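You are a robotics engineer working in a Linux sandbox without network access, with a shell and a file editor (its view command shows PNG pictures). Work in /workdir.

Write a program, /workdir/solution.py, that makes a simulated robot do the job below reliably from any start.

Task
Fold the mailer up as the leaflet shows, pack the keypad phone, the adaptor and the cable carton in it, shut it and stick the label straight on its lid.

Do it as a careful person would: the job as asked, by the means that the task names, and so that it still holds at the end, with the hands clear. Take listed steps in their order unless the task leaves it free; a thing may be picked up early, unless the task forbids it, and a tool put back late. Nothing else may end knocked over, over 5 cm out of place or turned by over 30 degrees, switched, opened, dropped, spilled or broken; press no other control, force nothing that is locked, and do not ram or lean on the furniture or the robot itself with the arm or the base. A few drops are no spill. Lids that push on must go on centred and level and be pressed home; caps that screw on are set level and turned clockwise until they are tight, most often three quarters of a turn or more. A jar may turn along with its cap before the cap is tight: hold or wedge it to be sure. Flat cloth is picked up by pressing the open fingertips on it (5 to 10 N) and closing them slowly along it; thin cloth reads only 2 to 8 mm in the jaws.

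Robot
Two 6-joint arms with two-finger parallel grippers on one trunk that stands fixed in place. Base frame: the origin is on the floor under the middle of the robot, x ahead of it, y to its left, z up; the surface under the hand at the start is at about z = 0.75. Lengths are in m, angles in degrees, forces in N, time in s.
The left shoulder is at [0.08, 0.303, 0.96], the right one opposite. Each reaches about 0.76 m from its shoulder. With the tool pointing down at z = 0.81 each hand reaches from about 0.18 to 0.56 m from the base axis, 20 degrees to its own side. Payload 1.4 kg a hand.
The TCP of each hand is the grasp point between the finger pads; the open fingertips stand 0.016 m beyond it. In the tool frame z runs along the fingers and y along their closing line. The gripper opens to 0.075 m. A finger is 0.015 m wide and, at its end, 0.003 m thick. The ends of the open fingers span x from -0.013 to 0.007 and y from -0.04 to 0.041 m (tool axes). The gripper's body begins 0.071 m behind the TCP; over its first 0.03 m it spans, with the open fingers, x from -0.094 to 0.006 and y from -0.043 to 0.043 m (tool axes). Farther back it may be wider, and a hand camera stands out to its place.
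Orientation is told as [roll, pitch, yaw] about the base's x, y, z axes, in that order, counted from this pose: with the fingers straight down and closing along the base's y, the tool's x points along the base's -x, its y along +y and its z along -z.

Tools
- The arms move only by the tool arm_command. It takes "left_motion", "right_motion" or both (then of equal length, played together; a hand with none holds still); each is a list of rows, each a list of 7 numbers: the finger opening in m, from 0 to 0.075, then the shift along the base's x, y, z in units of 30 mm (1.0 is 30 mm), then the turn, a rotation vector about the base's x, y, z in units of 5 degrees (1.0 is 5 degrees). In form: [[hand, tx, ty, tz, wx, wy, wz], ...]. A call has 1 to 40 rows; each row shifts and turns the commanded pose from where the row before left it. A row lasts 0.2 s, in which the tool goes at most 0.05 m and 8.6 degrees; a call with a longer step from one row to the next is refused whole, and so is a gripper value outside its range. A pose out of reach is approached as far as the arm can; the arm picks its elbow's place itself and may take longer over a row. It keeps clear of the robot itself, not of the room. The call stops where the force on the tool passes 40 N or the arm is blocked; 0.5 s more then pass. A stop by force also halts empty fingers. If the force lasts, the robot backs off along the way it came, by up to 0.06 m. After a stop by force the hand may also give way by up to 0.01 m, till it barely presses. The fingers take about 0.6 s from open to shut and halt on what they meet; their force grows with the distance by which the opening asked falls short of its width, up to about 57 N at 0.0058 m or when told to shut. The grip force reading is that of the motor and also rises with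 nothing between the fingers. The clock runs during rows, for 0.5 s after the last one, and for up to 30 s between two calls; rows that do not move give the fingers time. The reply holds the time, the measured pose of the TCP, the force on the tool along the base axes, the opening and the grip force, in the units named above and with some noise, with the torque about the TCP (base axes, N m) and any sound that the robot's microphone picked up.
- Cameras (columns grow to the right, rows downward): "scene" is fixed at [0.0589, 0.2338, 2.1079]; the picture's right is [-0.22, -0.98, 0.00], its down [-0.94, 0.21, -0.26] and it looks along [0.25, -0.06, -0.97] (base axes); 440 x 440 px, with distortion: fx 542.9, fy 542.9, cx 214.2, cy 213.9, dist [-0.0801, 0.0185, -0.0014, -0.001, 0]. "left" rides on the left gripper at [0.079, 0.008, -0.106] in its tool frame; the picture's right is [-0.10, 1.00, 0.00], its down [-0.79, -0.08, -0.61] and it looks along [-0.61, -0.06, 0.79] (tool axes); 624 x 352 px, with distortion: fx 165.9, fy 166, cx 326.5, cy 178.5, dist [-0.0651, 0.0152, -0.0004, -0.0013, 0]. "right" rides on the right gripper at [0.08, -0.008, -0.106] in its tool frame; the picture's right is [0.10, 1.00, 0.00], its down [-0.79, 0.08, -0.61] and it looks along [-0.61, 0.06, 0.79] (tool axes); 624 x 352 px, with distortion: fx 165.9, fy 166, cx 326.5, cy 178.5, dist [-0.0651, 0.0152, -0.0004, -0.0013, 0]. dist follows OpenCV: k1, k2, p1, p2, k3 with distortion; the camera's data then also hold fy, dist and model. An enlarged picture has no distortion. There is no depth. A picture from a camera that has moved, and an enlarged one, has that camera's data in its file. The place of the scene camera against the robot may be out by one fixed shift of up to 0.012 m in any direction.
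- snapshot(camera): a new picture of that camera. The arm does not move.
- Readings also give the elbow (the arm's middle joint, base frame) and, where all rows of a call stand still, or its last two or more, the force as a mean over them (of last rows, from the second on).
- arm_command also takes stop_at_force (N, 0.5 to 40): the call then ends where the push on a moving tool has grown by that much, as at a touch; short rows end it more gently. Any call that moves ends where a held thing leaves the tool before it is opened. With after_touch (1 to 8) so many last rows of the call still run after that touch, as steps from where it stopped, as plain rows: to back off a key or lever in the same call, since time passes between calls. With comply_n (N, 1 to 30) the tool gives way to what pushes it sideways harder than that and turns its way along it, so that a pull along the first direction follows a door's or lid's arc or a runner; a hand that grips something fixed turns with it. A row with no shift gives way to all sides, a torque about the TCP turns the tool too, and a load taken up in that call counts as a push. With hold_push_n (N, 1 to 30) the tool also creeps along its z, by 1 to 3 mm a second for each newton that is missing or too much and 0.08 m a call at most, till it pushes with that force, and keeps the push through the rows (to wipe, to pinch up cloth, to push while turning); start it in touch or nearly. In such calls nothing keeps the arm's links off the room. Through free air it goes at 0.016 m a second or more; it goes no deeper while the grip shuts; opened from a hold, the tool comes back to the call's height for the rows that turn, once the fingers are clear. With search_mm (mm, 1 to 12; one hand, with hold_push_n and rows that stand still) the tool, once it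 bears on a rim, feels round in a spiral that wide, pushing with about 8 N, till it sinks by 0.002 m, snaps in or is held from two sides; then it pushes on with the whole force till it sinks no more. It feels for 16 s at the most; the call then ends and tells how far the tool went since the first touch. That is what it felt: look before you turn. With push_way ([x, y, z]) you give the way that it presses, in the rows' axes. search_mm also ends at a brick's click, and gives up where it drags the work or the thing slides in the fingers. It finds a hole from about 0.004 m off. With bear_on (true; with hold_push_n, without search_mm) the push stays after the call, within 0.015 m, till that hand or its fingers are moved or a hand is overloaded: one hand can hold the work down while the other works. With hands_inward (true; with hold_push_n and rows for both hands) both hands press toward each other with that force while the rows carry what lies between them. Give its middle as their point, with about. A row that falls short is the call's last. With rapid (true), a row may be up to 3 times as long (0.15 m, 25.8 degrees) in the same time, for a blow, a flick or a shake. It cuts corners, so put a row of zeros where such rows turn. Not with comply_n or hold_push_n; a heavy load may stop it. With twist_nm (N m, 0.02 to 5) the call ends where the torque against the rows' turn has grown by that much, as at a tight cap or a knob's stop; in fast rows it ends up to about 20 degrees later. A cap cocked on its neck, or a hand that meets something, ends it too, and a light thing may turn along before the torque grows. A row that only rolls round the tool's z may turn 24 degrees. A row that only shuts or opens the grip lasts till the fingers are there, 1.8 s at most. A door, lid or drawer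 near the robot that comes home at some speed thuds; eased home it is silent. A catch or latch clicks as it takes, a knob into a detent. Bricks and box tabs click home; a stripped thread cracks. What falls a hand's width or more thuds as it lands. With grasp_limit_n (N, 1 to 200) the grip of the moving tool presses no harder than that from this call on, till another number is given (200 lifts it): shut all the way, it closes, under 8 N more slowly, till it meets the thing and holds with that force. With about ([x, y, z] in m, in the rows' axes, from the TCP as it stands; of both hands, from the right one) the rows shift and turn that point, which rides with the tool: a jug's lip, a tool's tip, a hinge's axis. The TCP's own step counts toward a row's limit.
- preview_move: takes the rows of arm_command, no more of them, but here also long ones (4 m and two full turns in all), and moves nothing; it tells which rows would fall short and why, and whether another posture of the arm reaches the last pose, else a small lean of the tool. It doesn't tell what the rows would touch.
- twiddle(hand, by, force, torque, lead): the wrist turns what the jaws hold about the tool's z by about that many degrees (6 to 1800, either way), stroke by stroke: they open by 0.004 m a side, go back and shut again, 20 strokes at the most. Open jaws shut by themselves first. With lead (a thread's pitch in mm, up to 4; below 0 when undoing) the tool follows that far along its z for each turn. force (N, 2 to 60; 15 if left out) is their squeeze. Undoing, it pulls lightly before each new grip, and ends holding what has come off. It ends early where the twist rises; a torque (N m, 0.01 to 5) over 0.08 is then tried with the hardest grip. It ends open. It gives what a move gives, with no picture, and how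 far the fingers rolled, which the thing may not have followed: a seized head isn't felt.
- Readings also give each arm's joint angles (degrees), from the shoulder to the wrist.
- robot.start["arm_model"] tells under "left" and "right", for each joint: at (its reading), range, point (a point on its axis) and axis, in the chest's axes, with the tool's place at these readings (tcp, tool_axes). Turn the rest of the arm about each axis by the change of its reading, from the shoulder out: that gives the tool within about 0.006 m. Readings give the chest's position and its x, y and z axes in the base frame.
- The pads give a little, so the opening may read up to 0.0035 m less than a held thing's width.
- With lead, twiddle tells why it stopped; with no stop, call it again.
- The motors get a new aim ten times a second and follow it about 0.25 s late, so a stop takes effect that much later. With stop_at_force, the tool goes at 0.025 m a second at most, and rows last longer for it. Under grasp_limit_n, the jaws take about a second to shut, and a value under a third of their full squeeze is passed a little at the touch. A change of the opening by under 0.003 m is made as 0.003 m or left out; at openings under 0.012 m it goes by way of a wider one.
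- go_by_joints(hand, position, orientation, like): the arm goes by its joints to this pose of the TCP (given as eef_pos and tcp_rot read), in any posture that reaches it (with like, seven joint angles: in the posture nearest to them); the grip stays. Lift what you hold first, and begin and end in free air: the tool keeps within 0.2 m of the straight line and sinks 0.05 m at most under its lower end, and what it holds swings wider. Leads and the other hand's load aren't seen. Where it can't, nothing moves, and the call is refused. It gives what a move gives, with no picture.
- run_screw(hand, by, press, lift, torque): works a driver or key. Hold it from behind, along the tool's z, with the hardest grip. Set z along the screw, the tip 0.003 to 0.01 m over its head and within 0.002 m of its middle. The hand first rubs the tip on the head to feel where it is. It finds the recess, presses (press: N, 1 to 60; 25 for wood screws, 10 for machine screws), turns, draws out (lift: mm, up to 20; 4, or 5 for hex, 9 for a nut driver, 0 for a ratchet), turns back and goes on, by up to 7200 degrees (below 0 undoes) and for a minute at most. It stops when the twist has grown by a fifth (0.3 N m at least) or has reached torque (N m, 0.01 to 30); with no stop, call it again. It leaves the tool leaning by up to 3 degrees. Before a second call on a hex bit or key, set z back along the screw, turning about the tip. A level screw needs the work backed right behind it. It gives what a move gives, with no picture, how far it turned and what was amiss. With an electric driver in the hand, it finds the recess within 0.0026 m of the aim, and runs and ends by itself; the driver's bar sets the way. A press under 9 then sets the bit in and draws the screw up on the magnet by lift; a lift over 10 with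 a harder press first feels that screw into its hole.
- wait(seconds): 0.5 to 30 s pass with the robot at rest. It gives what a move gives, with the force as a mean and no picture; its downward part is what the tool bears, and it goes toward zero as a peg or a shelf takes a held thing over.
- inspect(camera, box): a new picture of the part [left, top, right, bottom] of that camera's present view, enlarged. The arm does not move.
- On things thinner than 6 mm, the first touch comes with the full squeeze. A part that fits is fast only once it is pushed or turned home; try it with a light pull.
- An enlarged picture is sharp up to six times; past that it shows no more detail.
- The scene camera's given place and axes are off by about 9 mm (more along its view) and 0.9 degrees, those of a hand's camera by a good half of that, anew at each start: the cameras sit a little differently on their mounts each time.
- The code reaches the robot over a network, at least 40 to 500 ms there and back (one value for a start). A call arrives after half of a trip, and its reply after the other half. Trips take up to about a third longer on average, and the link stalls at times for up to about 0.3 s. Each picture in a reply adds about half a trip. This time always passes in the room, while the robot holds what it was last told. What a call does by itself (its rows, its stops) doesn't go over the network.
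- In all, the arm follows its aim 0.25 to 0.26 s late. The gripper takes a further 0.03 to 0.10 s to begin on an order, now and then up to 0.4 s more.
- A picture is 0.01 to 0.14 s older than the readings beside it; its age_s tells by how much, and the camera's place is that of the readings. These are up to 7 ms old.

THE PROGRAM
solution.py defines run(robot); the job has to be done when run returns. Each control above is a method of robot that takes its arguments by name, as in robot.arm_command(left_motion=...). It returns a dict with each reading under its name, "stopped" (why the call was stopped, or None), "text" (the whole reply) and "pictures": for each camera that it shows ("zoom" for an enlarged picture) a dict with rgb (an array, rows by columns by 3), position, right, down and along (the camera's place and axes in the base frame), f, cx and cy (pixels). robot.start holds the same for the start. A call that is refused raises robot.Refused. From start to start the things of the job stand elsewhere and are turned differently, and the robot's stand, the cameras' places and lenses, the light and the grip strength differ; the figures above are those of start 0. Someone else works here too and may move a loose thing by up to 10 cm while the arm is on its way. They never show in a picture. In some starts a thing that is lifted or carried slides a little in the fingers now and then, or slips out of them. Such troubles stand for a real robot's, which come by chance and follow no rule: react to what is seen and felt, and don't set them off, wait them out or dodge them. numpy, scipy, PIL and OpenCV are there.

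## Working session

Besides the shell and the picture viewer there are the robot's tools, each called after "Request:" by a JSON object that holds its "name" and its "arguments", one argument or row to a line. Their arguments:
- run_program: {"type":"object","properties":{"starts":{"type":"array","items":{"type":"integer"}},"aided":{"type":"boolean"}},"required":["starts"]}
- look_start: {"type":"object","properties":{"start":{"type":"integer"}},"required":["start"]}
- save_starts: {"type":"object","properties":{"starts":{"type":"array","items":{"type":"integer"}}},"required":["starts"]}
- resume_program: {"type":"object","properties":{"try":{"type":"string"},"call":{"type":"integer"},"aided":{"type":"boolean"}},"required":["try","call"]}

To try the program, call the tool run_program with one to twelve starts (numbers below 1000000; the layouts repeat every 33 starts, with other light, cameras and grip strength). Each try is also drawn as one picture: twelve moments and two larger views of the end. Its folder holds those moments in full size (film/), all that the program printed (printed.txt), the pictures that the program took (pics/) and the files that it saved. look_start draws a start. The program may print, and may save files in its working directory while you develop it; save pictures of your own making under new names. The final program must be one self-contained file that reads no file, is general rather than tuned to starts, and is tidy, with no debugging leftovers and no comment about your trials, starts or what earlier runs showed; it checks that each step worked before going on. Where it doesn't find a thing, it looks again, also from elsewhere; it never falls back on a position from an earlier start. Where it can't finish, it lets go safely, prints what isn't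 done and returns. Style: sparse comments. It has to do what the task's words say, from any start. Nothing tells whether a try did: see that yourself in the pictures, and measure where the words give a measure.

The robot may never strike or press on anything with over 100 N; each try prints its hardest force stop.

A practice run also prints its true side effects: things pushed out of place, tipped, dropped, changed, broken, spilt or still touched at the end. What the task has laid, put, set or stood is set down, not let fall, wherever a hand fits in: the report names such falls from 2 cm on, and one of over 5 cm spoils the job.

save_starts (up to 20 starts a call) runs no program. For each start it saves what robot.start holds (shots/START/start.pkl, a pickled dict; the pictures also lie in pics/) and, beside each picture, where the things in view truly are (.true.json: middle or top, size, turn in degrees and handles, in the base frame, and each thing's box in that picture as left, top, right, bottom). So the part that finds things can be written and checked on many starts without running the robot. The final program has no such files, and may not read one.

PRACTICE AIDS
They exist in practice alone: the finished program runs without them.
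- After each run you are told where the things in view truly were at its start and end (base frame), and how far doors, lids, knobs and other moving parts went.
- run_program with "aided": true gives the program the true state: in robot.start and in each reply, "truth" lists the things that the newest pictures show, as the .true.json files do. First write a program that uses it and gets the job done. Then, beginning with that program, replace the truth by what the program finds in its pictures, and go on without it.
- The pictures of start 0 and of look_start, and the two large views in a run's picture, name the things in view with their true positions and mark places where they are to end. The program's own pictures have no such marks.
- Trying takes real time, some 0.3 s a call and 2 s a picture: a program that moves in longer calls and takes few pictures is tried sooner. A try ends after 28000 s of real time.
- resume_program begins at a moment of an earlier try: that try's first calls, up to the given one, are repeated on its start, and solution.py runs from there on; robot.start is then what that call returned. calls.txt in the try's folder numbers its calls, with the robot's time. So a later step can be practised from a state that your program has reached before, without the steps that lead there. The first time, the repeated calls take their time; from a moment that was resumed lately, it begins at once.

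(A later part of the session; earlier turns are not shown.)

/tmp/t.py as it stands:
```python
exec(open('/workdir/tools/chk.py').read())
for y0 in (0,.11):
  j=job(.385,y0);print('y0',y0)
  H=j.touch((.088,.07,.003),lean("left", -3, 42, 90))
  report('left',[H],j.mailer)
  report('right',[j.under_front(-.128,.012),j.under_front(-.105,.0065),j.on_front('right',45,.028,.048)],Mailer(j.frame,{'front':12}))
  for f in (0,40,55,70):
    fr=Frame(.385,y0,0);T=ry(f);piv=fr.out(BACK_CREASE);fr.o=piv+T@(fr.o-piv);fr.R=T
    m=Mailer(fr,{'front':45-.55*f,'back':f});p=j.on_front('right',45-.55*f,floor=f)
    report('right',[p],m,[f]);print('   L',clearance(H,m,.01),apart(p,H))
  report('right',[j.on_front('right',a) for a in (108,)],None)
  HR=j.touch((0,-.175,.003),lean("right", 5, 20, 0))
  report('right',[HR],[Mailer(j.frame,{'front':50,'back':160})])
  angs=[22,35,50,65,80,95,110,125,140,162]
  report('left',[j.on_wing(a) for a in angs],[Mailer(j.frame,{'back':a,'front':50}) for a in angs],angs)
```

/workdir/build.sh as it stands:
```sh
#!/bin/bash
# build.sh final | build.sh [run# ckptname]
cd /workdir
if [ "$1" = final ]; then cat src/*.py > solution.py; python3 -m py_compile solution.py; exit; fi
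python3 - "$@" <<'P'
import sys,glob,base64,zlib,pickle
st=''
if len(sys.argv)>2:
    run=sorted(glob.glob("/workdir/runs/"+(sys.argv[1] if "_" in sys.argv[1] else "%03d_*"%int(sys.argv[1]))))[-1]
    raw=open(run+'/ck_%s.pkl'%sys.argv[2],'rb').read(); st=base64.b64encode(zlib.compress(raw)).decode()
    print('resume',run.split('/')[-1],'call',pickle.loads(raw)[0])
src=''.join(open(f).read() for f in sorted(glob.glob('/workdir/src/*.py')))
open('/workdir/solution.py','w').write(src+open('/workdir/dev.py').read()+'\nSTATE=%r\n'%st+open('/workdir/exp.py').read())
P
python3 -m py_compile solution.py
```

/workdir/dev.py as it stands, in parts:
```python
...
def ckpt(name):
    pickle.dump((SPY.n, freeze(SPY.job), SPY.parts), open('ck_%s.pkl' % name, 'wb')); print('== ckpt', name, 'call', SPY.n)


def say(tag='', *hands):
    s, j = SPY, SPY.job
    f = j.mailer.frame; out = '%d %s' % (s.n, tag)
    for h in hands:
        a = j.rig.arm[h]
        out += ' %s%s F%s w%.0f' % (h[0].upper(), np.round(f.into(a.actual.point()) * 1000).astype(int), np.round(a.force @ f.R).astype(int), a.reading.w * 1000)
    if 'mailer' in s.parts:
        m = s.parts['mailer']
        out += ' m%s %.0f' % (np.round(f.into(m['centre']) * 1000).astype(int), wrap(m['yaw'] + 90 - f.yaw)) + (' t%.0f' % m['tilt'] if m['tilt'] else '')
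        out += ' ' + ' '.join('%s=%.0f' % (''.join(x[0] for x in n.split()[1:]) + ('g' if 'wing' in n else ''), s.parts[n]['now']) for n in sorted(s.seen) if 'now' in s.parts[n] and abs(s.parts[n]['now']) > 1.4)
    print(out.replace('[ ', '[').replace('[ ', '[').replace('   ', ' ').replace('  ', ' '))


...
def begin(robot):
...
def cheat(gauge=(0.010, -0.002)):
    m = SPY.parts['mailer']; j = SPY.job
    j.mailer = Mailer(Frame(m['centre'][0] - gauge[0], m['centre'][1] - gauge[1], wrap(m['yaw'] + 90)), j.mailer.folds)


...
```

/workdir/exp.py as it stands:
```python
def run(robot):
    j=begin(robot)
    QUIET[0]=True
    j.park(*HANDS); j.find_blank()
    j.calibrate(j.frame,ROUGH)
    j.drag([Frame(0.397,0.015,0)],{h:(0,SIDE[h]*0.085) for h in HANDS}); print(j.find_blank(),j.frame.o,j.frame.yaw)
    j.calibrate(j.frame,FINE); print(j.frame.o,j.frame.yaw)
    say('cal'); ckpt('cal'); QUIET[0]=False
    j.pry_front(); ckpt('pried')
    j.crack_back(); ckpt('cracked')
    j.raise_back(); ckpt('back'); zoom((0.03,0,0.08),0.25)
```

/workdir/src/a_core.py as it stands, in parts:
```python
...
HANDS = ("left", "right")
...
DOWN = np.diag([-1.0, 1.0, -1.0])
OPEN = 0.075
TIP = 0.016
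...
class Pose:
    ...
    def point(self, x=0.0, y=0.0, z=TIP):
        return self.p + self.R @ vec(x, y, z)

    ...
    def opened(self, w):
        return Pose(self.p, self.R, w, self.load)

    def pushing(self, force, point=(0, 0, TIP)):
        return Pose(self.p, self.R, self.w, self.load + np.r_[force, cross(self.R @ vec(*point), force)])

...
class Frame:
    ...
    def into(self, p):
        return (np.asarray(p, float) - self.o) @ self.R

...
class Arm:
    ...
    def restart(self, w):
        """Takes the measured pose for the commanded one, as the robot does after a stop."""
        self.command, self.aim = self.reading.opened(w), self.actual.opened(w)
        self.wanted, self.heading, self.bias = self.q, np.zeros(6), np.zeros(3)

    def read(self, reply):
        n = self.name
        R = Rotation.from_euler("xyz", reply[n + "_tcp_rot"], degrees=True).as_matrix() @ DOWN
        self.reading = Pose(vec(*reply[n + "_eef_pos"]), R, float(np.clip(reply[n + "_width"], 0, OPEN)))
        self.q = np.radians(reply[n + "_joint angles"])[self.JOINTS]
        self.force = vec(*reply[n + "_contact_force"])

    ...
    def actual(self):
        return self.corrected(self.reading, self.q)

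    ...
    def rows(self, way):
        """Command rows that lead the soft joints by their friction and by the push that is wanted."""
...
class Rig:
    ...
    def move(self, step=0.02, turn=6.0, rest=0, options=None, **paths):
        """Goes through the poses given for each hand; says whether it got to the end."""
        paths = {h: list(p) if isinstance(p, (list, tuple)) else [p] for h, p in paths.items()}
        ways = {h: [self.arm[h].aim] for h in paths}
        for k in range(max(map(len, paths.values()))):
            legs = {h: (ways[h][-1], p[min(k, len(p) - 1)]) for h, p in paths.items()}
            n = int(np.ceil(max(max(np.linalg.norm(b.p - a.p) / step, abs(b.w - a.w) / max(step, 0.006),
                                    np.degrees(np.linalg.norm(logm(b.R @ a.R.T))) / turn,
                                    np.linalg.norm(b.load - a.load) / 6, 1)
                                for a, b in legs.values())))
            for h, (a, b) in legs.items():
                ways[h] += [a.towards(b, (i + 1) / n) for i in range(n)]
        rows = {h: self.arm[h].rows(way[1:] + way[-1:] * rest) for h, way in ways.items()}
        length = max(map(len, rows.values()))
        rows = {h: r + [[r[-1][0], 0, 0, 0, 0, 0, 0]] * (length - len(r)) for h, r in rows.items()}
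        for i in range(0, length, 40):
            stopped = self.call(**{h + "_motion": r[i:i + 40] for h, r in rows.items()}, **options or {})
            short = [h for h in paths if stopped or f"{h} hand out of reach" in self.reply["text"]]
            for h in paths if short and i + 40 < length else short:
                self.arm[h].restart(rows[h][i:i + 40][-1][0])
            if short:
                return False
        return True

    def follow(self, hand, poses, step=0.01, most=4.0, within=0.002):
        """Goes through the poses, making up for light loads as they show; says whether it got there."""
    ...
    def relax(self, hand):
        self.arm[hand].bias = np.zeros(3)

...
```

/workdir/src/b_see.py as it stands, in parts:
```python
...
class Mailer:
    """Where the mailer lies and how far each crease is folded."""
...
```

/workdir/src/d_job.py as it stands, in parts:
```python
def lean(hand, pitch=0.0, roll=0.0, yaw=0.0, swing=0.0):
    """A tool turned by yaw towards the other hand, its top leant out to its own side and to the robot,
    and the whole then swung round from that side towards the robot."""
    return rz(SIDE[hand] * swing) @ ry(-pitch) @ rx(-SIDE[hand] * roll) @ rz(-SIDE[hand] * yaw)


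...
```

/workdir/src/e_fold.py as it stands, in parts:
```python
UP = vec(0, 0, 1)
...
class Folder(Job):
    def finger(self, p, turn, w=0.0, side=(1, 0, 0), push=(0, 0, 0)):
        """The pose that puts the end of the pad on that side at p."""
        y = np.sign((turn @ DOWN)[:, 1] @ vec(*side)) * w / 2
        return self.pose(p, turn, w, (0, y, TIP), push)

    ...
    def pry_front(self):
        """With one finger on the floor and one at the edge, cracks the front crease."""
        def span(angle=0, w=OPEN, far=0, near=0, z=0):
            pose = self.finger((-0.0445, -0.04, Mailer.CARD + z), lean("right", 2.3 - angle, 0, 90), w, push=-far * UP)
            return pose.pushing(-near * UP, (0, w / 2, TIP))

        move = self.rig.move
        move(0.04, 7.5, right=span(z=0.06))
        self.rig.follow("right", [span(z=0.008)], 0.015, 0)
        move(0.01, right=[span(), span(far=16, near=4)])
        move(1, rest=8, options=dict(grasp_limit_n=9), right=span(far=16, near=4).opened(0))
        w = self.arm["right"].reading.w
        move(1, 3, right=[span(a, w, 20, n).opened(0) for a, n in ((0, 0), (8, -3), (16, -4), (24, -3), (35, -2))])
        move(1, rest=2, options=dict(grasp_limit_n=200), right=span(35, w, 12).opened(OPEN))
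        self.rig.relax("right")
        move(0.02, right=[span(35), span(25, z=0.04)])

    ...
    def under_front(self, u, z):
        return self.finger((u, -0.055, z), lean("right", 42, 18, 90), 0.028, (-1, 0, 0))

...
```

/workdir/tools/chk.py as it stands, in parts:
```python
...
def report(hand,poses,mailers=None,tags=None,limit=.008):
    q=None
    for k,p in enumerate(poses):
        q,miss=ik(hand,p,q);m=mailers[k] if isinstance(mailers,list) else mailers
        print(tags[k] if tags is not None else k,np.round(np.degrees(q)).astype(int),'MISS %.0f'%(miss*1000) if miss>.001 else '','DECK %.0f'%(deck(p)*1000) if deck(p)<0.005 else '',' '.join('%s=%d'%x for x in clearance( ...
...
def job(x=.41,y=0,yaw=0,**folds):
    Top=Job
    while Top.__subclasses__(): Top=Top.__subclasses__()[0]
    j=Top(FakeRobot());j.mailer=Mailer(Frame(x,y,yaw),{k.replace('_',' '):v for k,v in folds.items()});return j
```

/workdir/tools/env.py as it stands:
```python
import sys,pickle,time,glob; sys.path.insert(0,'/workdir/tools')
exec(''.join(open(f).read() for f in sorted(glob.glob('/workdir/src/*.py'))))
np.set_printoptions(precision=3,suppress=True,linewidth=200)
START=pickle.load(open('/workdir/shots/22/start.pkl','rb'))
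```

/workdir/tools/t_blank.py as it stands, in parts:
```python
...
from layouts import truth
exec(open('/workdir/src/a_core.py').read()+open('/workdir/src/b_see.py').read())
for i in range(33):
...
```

Request:
{"name": "run_program", "arguments": {
  "starts": [22],
  "aided": true
}}

```text
start 22: the program ran to its end; ended at 197 s after 112 calls; force stops 1, the hardest at 40 N; side effects: none; picture: runs/036_start22/film.png
truly, at the start (base frame, m): mailer middle [0.383, -0.005, 0.751], turned -96.0 degrees; keypad phone middle [0.407, 0.303, 0.758], turned 165.0 degrees; mailer inside top [0.387, -0.005, 0.753], turned -96.0 degrees; adaptor middle [0.557, 0.204, 0.761], turned -84.0 degrees; cable carton middle [0.68, 0.129, 0.759], turned 166.0 degrees; label middle [0.544, -0.313, 0.825], turned -106.0 degrees; mailer right front ear middle [0.287, -0.111, 0.751], turned to -0.0 degrees (shut 90.0, open 0.0); mailer right outer wall middle [0.369, -0.132, 0.751], turned to -0.0 degrees (shut 90.0, open 0.0); mailer right wall top middle [0.365, -0.166, 0.751], turned to 0.0 degrees (shut 90.0, open 0.0); mailer front wall middle [0.299, 0.005, 0.751], turned to -0.0 degrees (shut 90.0, open 0.0); mailer right inner wall middle [0.361, -0.2, 0.751], turned to 0.0 degrees (shut 90.0, open 0.0); mailer right back ear middle [0.454, -0.13, 0.751], turned to 0.0 degrees (shut 90.0, open 0.0); mailer back wall middle [0.468, -0.014, 0.751], turned to -0.0 degrees (shut 90.0, open 0.0); mailer left front ear middle [0.313, 0.12, 0.751], turned to -0.0 degrees (shut 90.0, open 0.0); mailer left wall top middle [0.401, 0.157, 0.751], turned to 0.0 degrees (shut 90.0, open 0.0); mailer left inner wall middle [0.405, 0.191, 0.751], turned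 to 0.0 degrees (shut 90.0, open 0.0)
truly, at the end (base frame, m): mailer middle [0.397, 0.007, 0.752], turned -94.0 degrees; keypad phone middle [0.407, 0.303, 0.758], turned 165.0 degrees; mailer inside top [0.401, 0.007, 0.753], turned -94.0 degrees; adaptor middle [0.557, 0.204, 0.761], turned -84.0 degrees; cable carton middle [0.68, 0.129, 0.759], turned 166.0 degrees; label middle [0.544, -0.313, 0.825], turned -106.0 degrees; mailer right inner wall middle [0.384, -0.189, 0.752], turned to 0.5 degrees (shut 90.0, open 0.0); mailer right wall top middle [0.386, -0.155, 0.752], turned to -0.4 degrees (shut 90.0, open 0.0); mailer right outer wall middle [0.388, -0.12, 0.752], turned to -0.0 degrees (shut 90.0, open 0.0); mailer right front ear middle [0.306, -0.104, 0.757], turned to 0.0 degrees (shut 90.0, open 0.0); mailer right back ear middle [0.473, -0.115, 0.752], turned to 0.0 degrees (shut 90.0, open 0.0); mailer left back ear middle [0.488, 0.117, 0.752], turned to 0.2 degrees (shut 90.0, open 0.0); mailer left inner wall middle [0.41, 0.203, 0.752], turned to -0.0 degrees (shut 90.0, open 0.0); mailer left wall top middle [0.407, 0.169, 0.752], turned to -0.1 degrees (shut 90.0, open 0.0); mailer left lid wing middle [0.573, 0.103, 0.752], turned to 0.2 degrees (shut 90.0, open 0.0); mailer left outer wall middle [0.405, 0.134, 0.752], turned to 0.2 degrees (shut 90.0, open 0.0)
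truly, parts that move: mailer right front ear turns from 90 (shut) to 0 (open) degrees: -0 at the start, -0 to -0 on the way, 0 at the end; mailer right outer wall turns from 90 (shut) to 0 (open) degrees: -0 at the start, -0.1 to 0.6 on the way, -0 at the end; mailer right wall top turns from 90 (shut) to 0 (open) degrees: 0 at the start, -0.4 to 0 on the way, -0.4 at the end; mailer front wall turns from 90 (shut) to 0 (open) degrees: -0 at the start, -0 to 13.4 on the way, 10.7 at the end; mailer right inner wall turns from 90 (shut) to 0 (open) degrees: 0 at the start, 0 to 0.6 on the way, 0.5 at the end; mailer right back ear turns from 90 (shut) to 0 (open) degrees: 0 at the start, 0 to 0 on the way, 0 at the end; mailer back wall turns from 90 (shut) to 0 (open) degrees: -0 at the start, -0.1 to -0 on the way, -0.1 at the end; mailer left front ear turns from 90 (shut) to 0 (open) degrees: -0 at the start, -0 to -0 on the way, 0 at the end
 0 13] w0 m[7 -3 2] -1 fw=13
75 hold+4 L[83 72 -3] F[-1 1 24] w0 m[7 -3 2] -1 fw=13
  [76] >> right hand out of reach, approached as far as the arm can: row 1 (row 1: the arm would meet the robot's body; short by 0.005 m and 0.0 degrees)
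76 follow+4 R[-120 -56 49] F[0 0 2] w28 m[7 -3 2] -1 fw=13
  [77] >> right hand out of reach, approached as far as the arm can: row 1 (row 1: the arm would meet the robot's body; short by 0.009 m and 1.0 degrees)
77 crack_bac+5 R[-120 -56 48] F[0 0 0] w28 m[7 -3 2] -1 fw=13
78 follow+4 R[-89 -58 31] F[0 0 1] w28 m[7 -3 2] -1 fw=13
79 follow+4 R[-79 -53 27] F[-1 -1 0] w28 m[7 -3 2] -1 fw=13
80 follow+4 R[-79 -53 27] F[-1 0 -1] w28 m[7 -3 2] -1 fw=13
81 follow+4 R[-80 -56 26] F[0 0 0] w28 m[7 -3 2] -1 fw=13
82 crack_bac+7 R[-81 -58 26] F[0 1 0] w0 m[7 -3 2] -1 fw=13
83 follow+4 R[-74 -55 50] F[0 0 -2] w0 m[7 -3 2] -1 fw=13
84 follow+4 R[-64 -56 77] F[0 0 -2] w0 m[7 -3 2] -1 fw=13
85 follow+4 R[-48 -57 102] F[-1 -1 -1] w0 m[7 -3 2] -1 fw=13
86 follow+4 R[-21 -56 123] F[-2 -2 -1] w0 m[7 -3 2] -1 fw=13
87 follow+4 R[10 -55 137] F[-2 -1 -1] w0 m[7 -3 2] -1 
88 crack_bac+11 R[-64 -57 75] F[1 0 2] w0 m[7 -3 2] -1 fw=13
89 let_go+4 L[86 129 87] F[-1 -1 -1] w0 m[7 -3 2] -1 fw=13
90 crack_bac+13 R[-44 -57 33] F[-3 -2 0] w0 m[7 -3 2] -1 fw=13
91 crack_bac+14 R[-78 -59 25] F[1 0 1] w0 m[7 -3 2] -1 fw=13
92 crack_bac+15 R[-78 -59 24] F[0 0 1] w30 m[7 -3 2] -1 fw=11
93 crack_bac+16 R[-116 -58 79] F[1 0 -2] w30 m[7 -3 2] -1 fw=11
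== ckpt cracked call 93
94 hold+2 R[ 0 -175 72] F[-1 0 0] w0 m[7 -3 2] -1 
95 hold+3 R[-2 -178 3] F[-1 -1 11] w0 m[7 -3 2] -1 
96 hold+4 R[-2 -179 1] F[0 0 20] w0 m[7 -3 2] -1 
97 raise_bac+5 L[178 158 91] F[3 1 -1] w0 m[7 -3 2] -1 
98 raise_bac+6 L[180 110 25] F[3 -1 -1] w0 m[7 -3 2] -1 
99 follow+4 L[167 110 50] F[-2 -1 -1] w0 m[7 -3 2] -1 
100 follow+4 L[147 110 81] F[3 0 -1] w0 m[7 -3 2] -1 
101 follow+4 L[118 107 107] F[2 0 0] w0 m[7 -3 2] -1 
102 follow+4 L[85 100 116] F[1 -1 1] w0 m[7 -3 2] -1 
103 follow+4 L[49 92 123] F[3 2 -1] w0 m[7 -3 2] -1 
104 follow+4 L[19 84 119] F[2 1 0] w0 m[7 -3 2] -1 
105 follow+4 L[-12 85 105] F[0 0 0] w0 m[7 -3 2] -1 
106 follow+4 L[-36 85 84] F[1 1 0] w0 m[7 -3 2] -1 fw=11
107 follow+4 L[-53 83 58] F[1 1 1] w0 m[7 -3 2] -1 fw=11
108 follow+4 L[-60 84 44] F[1 0 1] w0 m[7 -3 2] -1 fw=11
109 raise_bac+9 L[108 104 113] F[-3 -1 1] w0 m[7 -3 2] -1 
110 let_go+4 L[109 195 131] F[-2 -1 -1] w0 m[7 -3 2] -1 
111 let_go+4 R[-2 -178 89] F[-1 0 0] w0 m[7 -3 2] -1 
== ckpt back call 111
```

```bash
cd /workdir; head -22 runs/036_start22/printed.txt; cat tools/t_body2.py | head -40
```

```text
(np.float64(0.8600626258811682), np.float64(0.8691275167785235)) [0.391 0.01  0.75 ] -2.7996898338124643
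[0.39  0.011 0.75 ] -3.005850646417198
63 cal m[10 -3 1] 0 
== ckpt cal call 63
64 pry_front+7 R[-80 -39 62] F[0 -1 1] w75 m[10 -3 1] 0 
65 follow+4 R[-82 -39 11] F[1 -1 1] w75 m[10 -3 1] 0 
66 follow+4 R[-82 -41 8] F[-1 -1 0] w75 m[10 -3 1] 0 
67 pry_front+9 R[-86 -43 -2] F[-1 3 22] w75 m[10 -3 1] 0 
  [68] STOP stopped in row 1 (right hand): the force on the tool passed its limit 
68 pry_front+10 R[-83 -42 2] F[0 1 0] w70 m[9 -3 2] 0 
69 pry_front+12 R[-68 -39 9] F[3 2 18] w31 m[8 -3 2] -1 fw=13
70 pry_front+13 R[-83 -40 24] F[0 2 12] w74 m[7 -2 2] -1 fw=13
71 pry_front+15 R[-81 -40 54] F[1 0 1] w75 m[7 -3 2] -1 fw=13
== ckpt pried call 71
72 crack_bac+2 R[-118 -54 54] F[1 0 1] w28 m[7 -3 2] -1 fw=13
73 hold+2 L[87 69 78] F[-2 0 0] w0 m[7 -3 2] -1 fw=13
74 hold+3 L[86 71 1] F[2 0 13] w0 m[7 -3 2] -1 fw=13
75 hold+4 L[83 72 -3] F[-1 1 24] w0 m[7 -3 2] -1 fw=13
  [76] >> right hand out of reach, approached as far as the arm can: row 1 (row 1: the arm would meet the robot's body; short by 0.005 m and 0.0 degrees)
76 follow+4 R[-120 -56 49] F[0 0 2] w28 m[7 -3 2] -1 fw=13
  [77] >> right hand out of reach, approached as far as the arm can: row 1 (row 1: the arm would meet the robot's body; short by 0.009 m and 1.0 degrees)
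77 crack_bac+5 R[-120 -56 48] F[0 0 0] w28 m[7 -3 2] -1 fw=13
exec(open('/workdir/tools/env.py').read())
out=pickle.load(open('/workdir/runs/020_start22/prev.pkl','rb'))
a=Arm('right',START)
y=np.array(['short' in t for *_,t in out]); p=np.array([o[0] for o in out]); R=np.array([o[1] for o in out]); Q=np.array([o[2] for o in out])
W=np.array([a.forward(q)[3][3:5] for q in Q])
def parts(x):
    C=np.stack([p+R@vec(x[2],0,x[3]),p+R@vec(x[5],0,x[6]),W[:,1]],1); r=vec(x[4],x[7],x[8])
    e=C[...,[0,2]]-x[:2]; d=np.linalg.norm(np.maximum(e,0),axis=-1)+np.minimum(e.max(-1),0)-r
    return np.c_[d,(x[9]-Q[:,2])*0.2]
from scipy.optimize import differential_evolution as de
r=de(lambda x:np.log1p(np.logaddexp(0,np.where(y,1,-1)*parts(x).min(1)/0.002)).sum(),[(.1,.18),(.8,.94),(0.03,0.12),(-.16,-.08),(0.01,.08),(-.08,0),(-.16,-.05),(.02,.09),(.0,.08),(2.4,3.1)],seed=0,maxiter=400)
d=parts(r.x); w=(d.min(1)<0)!=y
print(r.x,r.fun,w.sum(),np.bincount(d.argmin(1)[y]))
for i in np.nonzero(w)[0]: print(y[i],d[i]*1000,np.degrees(Q[i]).round())
```

```bash
cd /workdir; python3 - <<'E'
s=open('src/e_fold.py').read()
s=s.replace('''        move(0.01, right=[span(), span(far=16, near=4)])
        move(1, rest=8, options=dict(grasp_limit_n=9), right=span(far=16, near=4).opened(0))
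        w = self.arm["right"].reading.w
        move(1, 3, right=[span(a, w, 20, n).opened(0) for a, n in ((0, 0), (8, -3), (16, -4), (24, -3), (35, -2))])''','''        move(0.01, right=[span(), span(far=12, near=3)])
        move(1, rest=6, options=dict(grasp_limit_n=6), right=span(far=12, near=3).opened(0))
        w = self.arm["right"].reading.w
        move(1, right=span(0, w, 19, 1).opened(0))
        move(1, 3, options=dict(grasp_limit_n=9),
             right=[span(a, w, 20, n).opened(0) for a, n in ((0, 0), (0, 0), (8, -3), (16, -4), (24, -3), (35, -2))])''')
open('src/e_fold.py','w').write(s)
E
sed -i 's/job(.385,y0)/job(.41,y0)/; s/Frame(.385,y0,0)/Frame(.41,y0,0)/' /tmp/t.py; python3 /tmp/t.py | cut -c1-60; sed -i 's/Frame(0.397,0.015,0)/Frame(0.417,0.015,0)/' exp.py; ./build.sh
```

```text
y0 0
0 [ 17  54  80  35  49 -67]   bench:tip=3 back:tip=0 back:fi
0 [ 65  22 151 -31 117 -41]   
1 [ 61  25 149 -33 114 -45]   bench:tip=3 bench:fin=7 front:
2 [ 61  22 149 -33 116 -47]   
0 [ 59  25 148 -35 115 -48]   front:tip=-1 front:fin=-1
   L {'bench:tip': 3, 'bench:fin': 9, 'back:tip': 0, 'back:f
40 [ 46  11 126  12  96 -50]   front:tip=-1 front:fin=-1
   L {'bench:tip': 3, 'bench:fin': 9, 'back:tip': 0, 'back:f
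55 [ 41  15 113  26  89 -52]   front:tip=-1 front:fin=-1
   L {'bench:tip': 3, 'bench:fin': 9, 'back:tip': 0, 'back:f
70 [ 36  22  97  40  83 -55]   front:tip=-1 front:fin=-1
   L {'bench:tip': 3, 'bench:fin': 9, 'back:tip': 0, 'back:f
0 [ 32  46  83  57  65 -56]   
0 [  9  38 107  27  71  10]   bench:tip=3 rtop:tip=7 rinner:
22 [ 4 61 82 -3 44 49]   lwing:fin=-1
35 [ 4 58 80  6 41 44]   lwing:fin=-1
50 [ 3 55 77 19 37 35]   lwing:fin=-1
65 [ 4 51 77 30 35 26]   lwing:tip=5 lwing:fin=-1
80 [ 5 48 78 39 33 18]   lwing:tip=2 lwing:fin=-1
95 [ 7 44 84 41 33 13]   lid:tip=6 lwing:tip=-1 lwing:fin=-1
110 [ 8 38 96 32 33 15]   lid:tip=0 lid:fin=5 lwing:tip=-1 l
125 [  9  35 107  25  33  17]   lid:tip=0 lid:fin=6 lwing:ti
140 [ 10  33 115  16  33  18]   lid:tip=1 lwing:tip=-1 lwing
162 [ 10  37 123   4  33  19]   lid:tip=2 lwing:tip=-1 lwing
y0 0.11
0 [  4  52  82  46  48 -85]   bench:tip=3 back:tip=0 back:fi
0 [ 73  35 124 -13 121 -34]   
1 [ 69  37 122 -15 119 -38]   bench:tip=3 bench:fin=7 front:
2 [ 69  34 123 -15 121 -39]   
0 [ 68  36 122 -17 120 -41]   front:tip=-1 front:fin=-1
   L {'bench:tip': 3, 'bench:fin': 9, 'back:tip': 0, 'back:f
40 [ 57  27 102  20 101 -40]   front:tip=-1 front:fin=-1
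   L {'bench:tip': 3, 'bench:fin': 9, 'back:tip': 0, 'back:f
55 [ 52  31  89  33  94 -42]   front:tip=-1 front:fin=-1
   L {'bench:tip': 3, 'bench:fin': 9, 'back:tip': 0, 'back:f
70 [ 47  39  71  48  87 -44]   front:tip=-1 front:fin=-1
   L {'bench:tip': 3, 'bench:fin': 9, 'back:tip': 0, 'back:f
0 [ 43  61  53  65  65 -44]   
0 [25 43 98 26 74 25]   bench:tip=3 rtop:tip=7 rinner:tip=0 
22 [-9 64 74 14 37 33]   lwing:fin=-1
35 [-9 61 71 26 35 26]   lwing:fin=-1
50 [-9 60 65 43 33 15]   lwing:fin=-1
65 [-9 58 62 57 32  3]   lwing:tip=5 lwing:fin=-1
80 [-8 56 64 66 32 -7]   lwing:tip=2 lwing:fin=-1
95 [ -7  51  72  68  33 -14]   lid:tip=6 lwing:tip=-1 lwing:
110 [ -7  44  86  61  33 -13]   lid:tip=0 lid:fin=5 lwing:ti
125 [ -7  40  97  55  33 -14]   lid:tip=0 lid:fin=6 lwing:ti
140 [ -8  39 105  48  33 -15]   lid:tip=1 lwing:tip=-1 lwing
162 [ -8  41 113  39  33 -16]   lid:tip=2 lwing:tip=-1 lwing
```

Request:
{"name": "run_program", "arguments": {
  "starts": [22],
  "aided": true
}}

```text
start 22: the program ran to its end; ended at 204 s after 113 calls; force stops 2, the hardest at 40 N; side effects: none; picture: runs/037_start22/film.png
truly, at the start (base frame, m): mailer middle [0.383, -0.005, 0.751], turned -96.0 degrees; keypad phone middle [0.407, 0.303, 0.758], turned 165.0 degrees; mailer inside top [0.387, -0.005, 0.753], turned -96.0 degrees; adaptor middle [0.557, 0.204, 0.761], turned -84.0 degrees; cable carton middle [0.68, 0.129, 0.759], turned 166.0 degrees; label middle [0.544, -0.313, 0.825], turned -106.0 degrees; mailer right front ear middle [0.287, -0.111, 0.751], turned to -0.0 degrees (shut 90.0, open 0.0); mailer right outer wall middle [0.369, -0.132, 0.751], turned to -0.0 degrees (shut 90.0, open 0.0); mailer right wall top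 middle [0.365, -0.166, 0.751], turned to 0.0 degrees (shut 90.0, open 0.0); mailer front wall middle [0.299, 0.005, 0.751], turned to -0.0 degrees (shut 90.0, open 0.0); mailer right inner wall middle [0.361, -0.2, 0.751], turned to 0.0 degrees (shut 90.0, open 0.0); mailer right back ear middle [0.454, -0.13, 0.751], turned to 0.0 degrees (shut 90.0, open 0.0); mailer back wall middle [0.468, -0.014, 0.751], turned to -0.0 degrees (shut 90.0, open 0.0); mailer left front ear middle [0.313, 0.12, 0.751], turned to -0.0 degrees (shut 90.0, open 0.0); mailer left wall top middle [0.401, 0.157, 0.751], turned to 0.0 degrees (shut 90.0, open 0.0); mailer left inner wall middle [0.405, 0.191, 0.751], turned to 0.0 degrees (shut 90.0, open 0.0)
truly, at the end (base frame, m): mailer middle [0.435, 0.01, 0.752], turned -92.0 degrees; keypad phone middle [0.408, 0.305, 0.758], turned 166.0 degrees; mailer inside top [0.439, 0.01, 0.753], turned -92.0 degrees; adaptor middle [0.557, 0.204, 0.761], turned -84.0 degrees; cable carton middle [0.682, 0.13, 0.759], turned 167.0 degrees; label middle [0.544, -0.313, 0.825], turned -106.0 degrees; mailer right inner wall middle [0.427, -0.186, 0.752], turned to 0.6 degrees (shut 90.0, open 0.0); mailer right wall top middle [0.429, -0.152, 0.752], turned to -0.5 degrees (shut 90.0, open 0.0); mailer right outer wall middle [0.43, -0.117, 0.752], turned to -0.0 degrees (shut 90.0, open 0.0); mailer right front ear middle [0.346, -0.103, 0.754], turned to 0.0 degrees (shut 90.0, open 0.0); mailer right back ear middle [0.514, -0.109, 0.752], turned to 0.3 degrees (shut 90.0, open 0.0); mailer front wall middle [0.35, 0.013, 0.754], turned to 4.8 degrees (shut 90.0, open 0.0); mailer right lid wing middle [0.6, -0.104, 0.752], turned to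 0.2 degrees (shut 90.0, open 0.0); mailer left lid wing middle [0.608, 0.111, 0.752], turned to 0.1 degrees (shut 90.0, open 0.0); mailer back wall middle [0.52, 0.007, 0.752], turned to -0.0 degrees (shut 90.0, open 0.0); mailer left back ear middle [0.523, 0.123, 0.752], turned to 0.1 degrees (shut 90.0, open 0.0)
truly, parts that move: mailer right front ear turns from 90 (shut) to 0 (open) degrees: -0 at the start, -0 to -0 on the way, 0 at the end; mailer right outer wall turns from 90 (shut) to 0 (open) degrees: -0 at the start, -0 to 0.5 on the way, -0 at the end; mailer right wall top turns from 90 (shut) to 0 (open) degrees: 0 at the start, -0.5 to 0 on the way, -0.5 at the end; mailer front wall turns from 90 (shut) to 0 (open) degrees: -0 at the start, -0 to 4.9 on the way, 4.8 at the end; mailer right inner wall turns from 90 (shut) to 0 (open) degrees: 0 at the start, 0 to 0.6 on the way, 0.6 at the end; mailer right back ear turns from 90 (shut) to 0 (open) degrees: 0 at the start, 0 to 0.4 on the way, 0.3 at the end; mailer back wall turns from 90 (shut) to 0 (open) degrees: -0 at the start, -0.1 to 0.1 on the way, -0 at the end; mailer left front ear turns from 90 (shut) to 0 (open) degrees: -0 at the start, -0 to 0.3 on the way, 0.2 at the end
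 m[25 0 2] 1 fw=5
75 hold+4 L[83 72 -1] F[3 0 24] w0 m[25 0 2] 1 fw=5
  [76] >> right hand out of reach, approached as far as the arm can: row 4 (row 4: the arm would meet the robot's body; short by 0.004 m and 0.0 degrees)
76 follow+4 R[-119 -62 14] F[-2 -1 6] w28 m[25 0 2] 1 fw=5
  [77] STOP stopped in row 7 (right hand): the force on the tool passed its limit 
77 crack_bac+5 R[-116 -61 15] F[0 0 -1] w28 m[26 -1 2] 1 fw=5
78 follow+4 R[-87 -52 34] F[0 1 -1] w28 m[26 -1 2] 1 fw=5
79 follow+4 R[-79 -56 27] F[1 -1 1] w28 m[26 -1 2] 1 fw=5
80 crack_bac+7 R[-78 -53 28] F[0 0 0] w0 m[26 -1 2] 1 fw=5
81 follow+4 R[-73 -51 52] F[0 1 -1] w0 m[26 -1 1] 1 fw=5
82 follow+4 R[-64 -56 76] F[-1 0 -1] w0 m[26 -1 1] 1 fw=5
83 follow+4 R[-47 -55 104] F[0 -1 -1] w0 m[26 -1 1] 1 fw=5
84 follow+4 R[-22 -56 124] F[-2 -1 -1] w0 m[26 -1 1] 1 fw=5
85 follow+4 R[5 -56 139] F[-3 -3 -1] w0 m[26 -1 1] 1 
86 crack_bac+11 R[-63 -54 75] F[0 0 1] w0 m[26 -1 1] 1 fw=5
87 let_go+4 L[162 82 176] F[-2 0 0] w0 m[26 -1 1] 1 fw=5
88 crack_bac+13 R[-42 -56 36] F[-3 -1 0] w0 m[26 -1 1] 1 fw=5
89 crack_bac+14 R[-75 -56 26] F[1 0 1] w0 m[26 -1 1] 1 fw=5
90 crack_bac+15 R[-75 -56 26] F[0 0 0] w30 m[26 -1 1] 1 fw=5
91 crack_bac+16 R[-114 -54 79] F[0 0 -2] w30 m[26 -1 1] 1 fw=5
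== ckpt cracked call 91
92 hold+2 R[ 1 -175 74] F[-1 -1 1] w0 m[26 -1 1] 1 fw=5
93 hold+3 R[ 1 -176 2] F[0 0 10] w0 m[26 -1 2] 1 fw=5
94 hold+4 R[ 0 -176 0] F[-1 -1 19] w0 m[26 -1 2] 1 fw=5
95 raise_bac+5 L[248 124 192] F[-4 0 -1] w0 m[26 -1 2] 1 fw=5
96 raise_bac+6 L[247 76 117] F[-5 0 0] w0 m[26 -1 2] 1 fw=5
97 follow+4 L[242 75 146] F[-2 -1 -1] w0 m[26 -1 2] 1 fw=5
98 follow+4 L[202 81 141] F[3 -1 0] w0 m[26 -1 2] 1 
99 follow+4 L[174 75 170] F[-1 0 -2] w0 m[26 -1 2] 1 fw=5
100 follow+4 L[135 66 179] F[5 0 1] w0 m[26 -1 2] 1 fw=5
101 follow+4 L[99 64 183] F[0 -1 0] w0 m[26 -1 2] 1 fw=5
102 follow+4 L[70 56 179] F[4 -1 0] w0 m[26 -1 2] 1 fw=5
103 follow+4 L[37 53 171] F[4 -1 0] w0 m[26 -1 2] 1 fw=5
104 follow+4 L[10 49 159] F[2 0 0] w0 m[26 -1 2] 1 fw=5
105 follow+4 L[-3 56 122] F[2 0 0] w0 m[26 -1 2] 1 fw=5
106 follow+4 L[-4 62 106] F[1 1 0] w0 m[26 -1 2] 1 fw=5
107 follow+4 L[-4 61 106] F[1 0 0] w0 m[26 -1 2] 1 fw=5
108 follow+4 L[-4 62 106] F[1 0 0] w0 m[26 -1 2] 1 fw=5
109 follow+4 L[-4 62 106] F[2 0 1] w0 m[26 -1 2] 1 fw=5
110 raise_bac+9 L[182 66 200] F[0 0 0] w0 m[26 -1 2] 1 fw=5
111 let_go+4 L[185 156 219] F[-6 -1 -1] w0 m[26 -1 2] 1 fw=5
112 let_go+4 R[ 2 -174 89] F[0 1 0] w0 m[26 -1 2] 1 fw=5
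== ckpt back call 112
```

```bash
cd /workdir; head -19 runs/037_start22/printed.txt
```

```text
(np.float64(0.8828003052618328), np.float64(0.9865319865319865)) [0.41  0.012 0.75 ] -2.7916739626273976
[0.409 0.013 0.75 ] -2.9453953669735675
63 cal m[11 -3 2] -0 
== ckpt cal call 63
64 pry_front+7 R[-81 -40 62] F[-2 -3 0] w75 m[11 -3 2] -0 
65 follow+4 R[-81 -39 11] F[1 0 1] w75 m[11 -3 2] -0 
66 pry_front+9 R[-84 -39 -1] F[3 1 19] w75 m[11 -3 1] -0 
67 pry_front+10 R[-86 -40 -1] F[0 0 18] w68 m[9 -3 1] -0 
68 pry_front+12 R[-86 -41 -2] F[-2 0 23] w68 m[9 -3 1] -0 
69 pry_front+13 R[-67 -39 9] F[-10 -10 24] w39 m[9 -3 2] -0 fw=4
  [70] STOP stopped in row 2 (right hand): the force on the tool passed its limit 
70 pry_front+15 R[-67 -30 23] F[1 2 4] w75 m[22 4 1] -0 fw=5
71 pry_front+17 R[-81 -46 44] F[5 3 -1] w75 m[26 0 2] 1 fw=5
== ckpt pried call 71
72 crack_bac+2 R[-117 -60 47] F[0 1 1] w28 m[26 0 2] 1 fw=5
73 hold+2 L[86 69 77] F[-5 1 0] w0 m[26 0 2] 1 fw=5
74 hold+3 L[86 70 3] F[0 1 13] w0 m[25 0 2] 1 fw=5
75 hold+4 L[83 72 -1] F[3 0 24] w0 m[25 0 2] 1 fw=5
  [76] >> right hand out of reach, approached as far as the arm can: row 4 (row 4: the arm would meet the robot's body; short by 0.004 m and 0.0 degrees)
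```

```bash
cd /workdir
python3 - <<'E'
s=open('src/a_core.py').read()
old=s[s.index("            short = [h for h in paths if stopped"):s.index("            if short:\n")]
new='''            short = [h for h in paths if f"{h} hand out of reach" in self.reply["text"]]
            for h in HANDS if stopped else paths if short and i + 40 < length else short:
                self.arm[h].restart(rows[h][i:i + 40][-1][0] if h in rows else self.arm[h].aim.w)
            if stopped or short:
'''
s=s.replace(old+"            if short:\n",new)
open('src/a_core.py','w').write(s)
s=open('dev.py').read()
s=s.replace("F%s w%.0f' % (h[0].upper(), np.round(f.into(a.actual.point()) * 1000).astype(int), np.round(a.force @ f.R).astype(int), a.reading.w * 1000)","F%s w%.0f' % (h[0].upper(), np.round(f.into(a.actual.point()) * 1000).astype(int), np.round(a.force @ f.R).astype(int), a.reading.w * 1000) + (' g%.0f' % j.rig.reply[h + '_grasp_force'] if j.rig.reply[h + '_grasp_force'] > 2 else '')")
open('dev.py','w').write(s)
s=open('src/e_fold.py').read()
s=s.replace('lean("right", 42, 18, 90)','lean("right", 34, 18, 90)')
open('src/e_fold.py','w').write(s)
E
cat > exp.py <<'E'
def run(robot):
    j=begin(robot); move=j.rig.move
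    def span(angle=0, w=OPEN, far=0, near=0, z=0):
        pose = j.finger((-0.0445, -0.04, Mailer.CARD + z), lean("right", 2.3 - angle, 0, 90), w, push=-far * UP)
        return pose.pushing(-near * UP, (0, w / 2, TIP))
    for lim,far in ((7,14),(10,14),(14,16),(18,18)):
        print('---',lim,far); cheat((.011,-.003))
        move(0.04, 7.5, right=span(z=0.03))
        j.rig.follow("right", [span(z=0.008)], 0.015, 0)
        move(0.01, right=[span(), span(far=far, near=4)])
        move(1, rest=6, options=dict(grasp_limit_n=lim), right=span(far=far, near=4).opened(0))
        w = j.arm["right"].reading.w
        move(1, 3, right=[span(a, w, far+2, n).opened(0) for a, n in ((0, 0), (8, -3), (16, -4), (24, -3), (35, -2))])
        w = j.arm["right"].reading.w
        move(1, right=span(35,w,3).opened(0))
        move(1, rest=2, options=dict(grasp_limit_n=200), right=span(35, w, 0,z=.002).opened(w+.008))
        j.rig.relax('right')
        move(0.02, right=[span(30,z=.02), span(25, z=0.04)])
        if w>.06: break
    ckpt('pried')
E
./build.sh 37 cal
```

```text
resume 037_start22 call 63
```

Request:
{"name": "resume_program", "arguments": {
  "try": "037_start22",
  "call": 63,
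  "aided": true
}}

```text
start 22: the program ran to its end; ended at 165 s after 29 calls; force stops 6, the hardest at 54 N; side effects: mp box front is still touched; picture: runs/038_start22/film.png
truly, at the start (base frame, m): mailer middle [0.383, -0.005, 0.751], turned -96.0 degrees; keypad phone middle [0.407, 0.303, 0.758], turned 165.0 degrees; mailer inside top [0.387, -0.005, 0.753], turned -96.0 degrees; adaptor middle [0.557, 0.204, 0.761], turned -84.0 degrees; cable carton middle [0.68, 0.129, 0.759], turned 166.0 degrees; label middle [0.544, -0.313, 0.825], turned -106.0 degrees; mailer right front ear middle [0.287, -0.111, 0.751], turned to -0.0 degrees (shut 90.0, open 0.0); mailer right outer wall middle [0.369, -0.132, 0.751], turned to -0.0 degrees (shut 90.0, open 0.0); mailer right wall top middle [0.365, -0.166, 0.751], turned to 0.0 degrees (shut 90.0, open 0.0); mailer front wall middle [0.299, 0.005, 0.751], turned to -0.0 degrees (shut 90.0, open 0.0); mailer right inner wall middle [0.361, -0.2, 0.751], turned to 0.0 degrees (shut 90.0, open 0.0); mailer right back ear middle [0.454, -0.13, 0.751], turned to 0.0 degrees (shut 90.0, open 0.0); mailer back wall middle [0.468, -0.014, 0.751], turned to -0.0 degrees (shut 90.0, open 0.0); mailer left front ear middle [0.313, 0.12, 0.751], turned to -0.0 degrees (shut 90.0, open 0.0); mailer left wall top middle [0.401, 0.157, 0.751], turned to 0.0 degrees (shut 90.0, open 0.0); mailer left inner wall middle [0.405, 0.191, 0.751], turned to 0.0 degrees (shut 90.0, open 0.0)
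truly, at the end (base frame, m): mailer middle [0.477, 0.033, 0.752], turned -96.0 degrees; keypad phone middle [0.415, 0.324, 0.758], turned 179.0 degrees; mailer inside top [0.481, 0.033, 0.753], turned -96.0 degrees; adaptor middle [0.592, 0.207, 0.761], turned -87.0 degrees; cable carton middle [0.72, 0.148, 0.759], turned -167.0 degrees; label middle [0.544, -0.313, 0.825], turned -106.0 degrees; mailer front wall middle [0.393, 0.043, 0.754], turned to 4.8 degrees (shut 90.0, open 0.0); mailer right front ear middle [0.381, -0.073, 0.754], turned to 0.3 degrees (shut 90.0, open 0.0); mailer right outer wall middle [0.463, -0.093, 0.752], turned to 0.1 degrees (shut 90.0, open 0.0); mailer right wall top middle [0.459, -0.128, 0.752], turned to 0.0 degrees (shut 90.0, open 0.0); mailer left front ear middle [0.407, 0.158, 0.754], turned to 0.6 degrees (shut 90.0, open 0.0); mailer right inner wall middle [0.455, -0.162, 0.752], turned to 0.0 degrees (shut 90.0, open 0.0); mailer back wall middle [0.562, 0.024, 0.752], turned to -0.3 degrees (shut 90.0, open 0.0); mailer right back ear middle [0.548, -0.091, 0.752], turned to 0.3 degrees (shut 90.0, open 0.0); mailer left outer wall middle [0.492, 0.16, 0.752], turned to 0.1 degrees (shut 90.0, open 0.0); mailer left wall top middle [0.495, 0.195, 0.752], turned to -0.1 degrees (shut 90.0, open 0.0)
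truly, parts that move: mailer right front ear turns from 90 (shut) to 0 (open) degrees: -0 at the start, -0 to 0.3 on the way, 0.3 at the end; mailer right outer wall turns from 90 (shut) to 0 (open) degrees: -0 at the start, -0 to 0.6 on the way, 0.1 at the end; mailer right wall top turns from 90 (shut) to 0 (open) degrees: 0 at the start, 0 to 0.1 on the way, 0 at the end; mailer front wall turns from 90 (shut) to 0 (open) degrees: -0 at the start, -0 to 5.8 on the way, 4.8 at the end; mailer right inner wall turns from 90 (shut) to 0 (open) degrees: 0 at the start, 0 to 0 on the way, 0 at the end; mailer right back ear turns from 90 (shut) to 0 (open) degrees: 0 at the start, 0 to 0.3 on the way, 0.3 at the end; mailer back wall turns from 90 (shut) to 0 (open) degrees: -0 at the start, -0.4 to -0 on the way, -0.3 at the end; mailer left front ear turns from 90 (shut) to 0 (open) degrees: -0 at the start, -0 to 0.9 on the way, 0.6 at the end
--- 7 14
64 run+7 R[-81 -39 33] F[-2 -3 1] w75 m[11 -2 2] 0 
65 follow+4 R[-82 -40 10] F[-1 0 2] w75 m[11 -2 2] 0 
66 run+9 R[-85 -40 -1] F[1 1 21] w75 m[11 -2 1] 0 
67 run+10 R[-85 -41 -2] F[0 0 22] w71 g9 m[9 -3 1] 0 
68 run+12 R[-64 -39 9] F[0 -1 11] w31 m[5 -3 1] -1 fw=3
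69 run+14 R[-35 -21 2] F[-2 -3 9] w0 g43 m[18 13 1] -1 fw=3
70 run+15 R[-30 -10 12] F[-7 -5 5] w39 m[36 22 1] -1 fw=4
71 run+17 R[-77 -38 60] F[3 3 0] w75 m[39 21 2] 0 fw=4
--- 10 14
72 run+7 R[-82 -41 29] F[2 1 0] w75 m[11 -2 2] 0 fw=4
73 follow+4 R[-82 -39 13] F[1 0 1] w75 m[11 -2 2] 0 fw=4
74 follow+4 R[-83 -42 7] F[-1 -2 0] w75 m[11 -2 2] 0 fw=4
75 follow+4 R[-82 -39 9] F[-2 -2 0] w75 m[11 -2 2] 0 fw=4
76 run+9 R[-86 -40 -3] F[3 2 20] w75 m[11 -2 1] 0 fw=4
77 run+10 R[-85 -40 -2] F[1 2 21] w71 g6 m[10 -2 1] 0 fw=3
  [78] STOP stopped in row 13 (right hand): the force on the tool passed its limit
78 run+12 R[-70 -35 16] F[1 1 -1] w58 m[15 1 2] -1 fw=5
  [79] STOP stopped in row 3 (right hand): the force on the tool passed its limit 
79 run+14 R[-62 -30 13] F[1 2 3] w51 m[20 4 2] -1 fw=5
  [80] STOP stopped in row 4 (right hand): the force on the tool passed its limit 
80 run+15 R[-68 -24 18] F[-4 -3 3] w66 m[35 10 2] -3 fw=4
81 run+17 R[-73 -38 33] F[2 2 -1] w75 m[32 3 2] -2 fw=4
--- 14 16
82 run+7 R[-84 -45 22] F[2 3 -1] w75 m[11 -2 2] 0 fw=4
83 follow+4 R[-85 -44 3] F[-2 -2 1] w75 m[11 -2 2] 0 fw=4
84 follow+4 R[-83 -42 6] F[-2 -3 -1] w75 m[11 -2 2] 0 fw=4
85 follow+4 R[-82 -40 8] F[1 0 -1] w75 m[11 -2 2] 0 fw=4
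86 follow+4 R[-81 -40 8] F[1 2 -1] w75 m[11 -2 2] 0 fw=4
87 run+9 R[-87 -40 -3] F[1 0 24] w75 m[11 -2 2] 0 fw=4
88 run+10 R[-88 -42 -4] F[0 1 25] w69 g9 m[9 -2 2] 0 fw=4
  [89] STOP stopped in row 12 (right hand): the force on the tool passed its limit
89 run+12 R[-77 -38 14] F[4 5 6] w64 m[14 -1 2] -2 fw=6
  [90] STOP stopped in row 4 (right hand): the force on the tool passed its limit 
90 run+14 R[-70 -35 13] F[-1 0 1] w50 m[14 0 2] -2 fw=6
  [91] STOP stopped in row 4 (right hand): the force on the tool passed its limit 
91 run+15 R[-70 -31 14] F[3 4 4] w52 m[20 6 2] -1 fw=5
92 run+17 R[-84 -41 15] F[0 0 9] w75 m[18 -3 2] -1 fw=5
== ckpt pried call 92
```

```bash
cd /workdir
cat > exp.py <<'E'
def run(robot):
    j=begin(robot); move=j.rig.move; H='left'
    def span(angle=0, w=OPEN, far=0, near=0, z=0):
        pose = j.finger((-0.0435, 0.075, Mailer.CARD + z), lean(H, 2.5 - angle, 0, 90), w, push=-far * UP)
        return pose.pushing(-near * UP, (0, -w / 2, TIP))
    move(0.04, 7.5, left=span(z=0.03))
    j.rig.follow(H, [span(z=0.008)], 0.015, 0)
    move(0.01, left=span(far=3,near=2))
    move(0.01, left=span(far=15, near=4))
    for w in (.072,.069,.066,.063):
        move(1, rest=1, left=span(0,w+.002,15,4).opened(w))
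        if j.rig.reply[H+'_grasp_force']>12 and w<.071: break
    move(1, rest=4, left=span(0,w+.002,15,4).opened(w))
    move(1, 3, left=[span(a, w+.002, 17, n).opened(w) for a, n in ((8, -3), (16, -4))])
    move(1, 3, left=[span(a, w+.002, 17, n).opened(w) for a, n in ((24, -3), (33, -2))])
    move(1, left=span(33,w,2).opened(w))
    move(1, rest=1, left=span(33, w, 0,z=.002).opened(OPEN))
    j.rig.relax(H)
    move(0.02, left=[span(30,z=.02), span(25, z=0.04)])
    ckpt('pried')
E
./build.sh 37 cal; python3 - <<'E'
exec(open('/workdir/tools/chk.py').read())
print((lean('left',0,0,90)@DOWN).round(2))
for y0 in (0,.11):
  j=job(.41,y0)
  report('left',[j.finger((-0.0435, 0.075,.003), lean('left', 2.5 - a, 0, 90), .07) for a in (0,16,33,45)])
E
```

```text
resume 037_start22 call 63
[[-0.  1.  0.]
 [ 1.  0.  0.]
 [ 0.  0. -1.]]
0 [ 46  38 106  35  92 -44]   bench:tip=0 bench:fin=8
1 [ 40  47  88  55  81 -50]   bench:tip=2
2 [ 36  62  63  81  73 -58]   bench:tip=1 bench:fin=7
3 [ 34  82  34  86  68 -64] MISS 98  bench:tip=1 bench:fin=6
0 [ 31  26 126  26  91 -59]   bench:tip=0 bench:fin=8
1 [ 27  36 108  48  84 -64]   bench:tip=2
2 [ 23  51  86  72  78 -70]   bench:tip=1 bench:fin=7
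3 [ 21  63  66  86  76 -74] MISS 28  bench:tip=1 bench:fin=6
```

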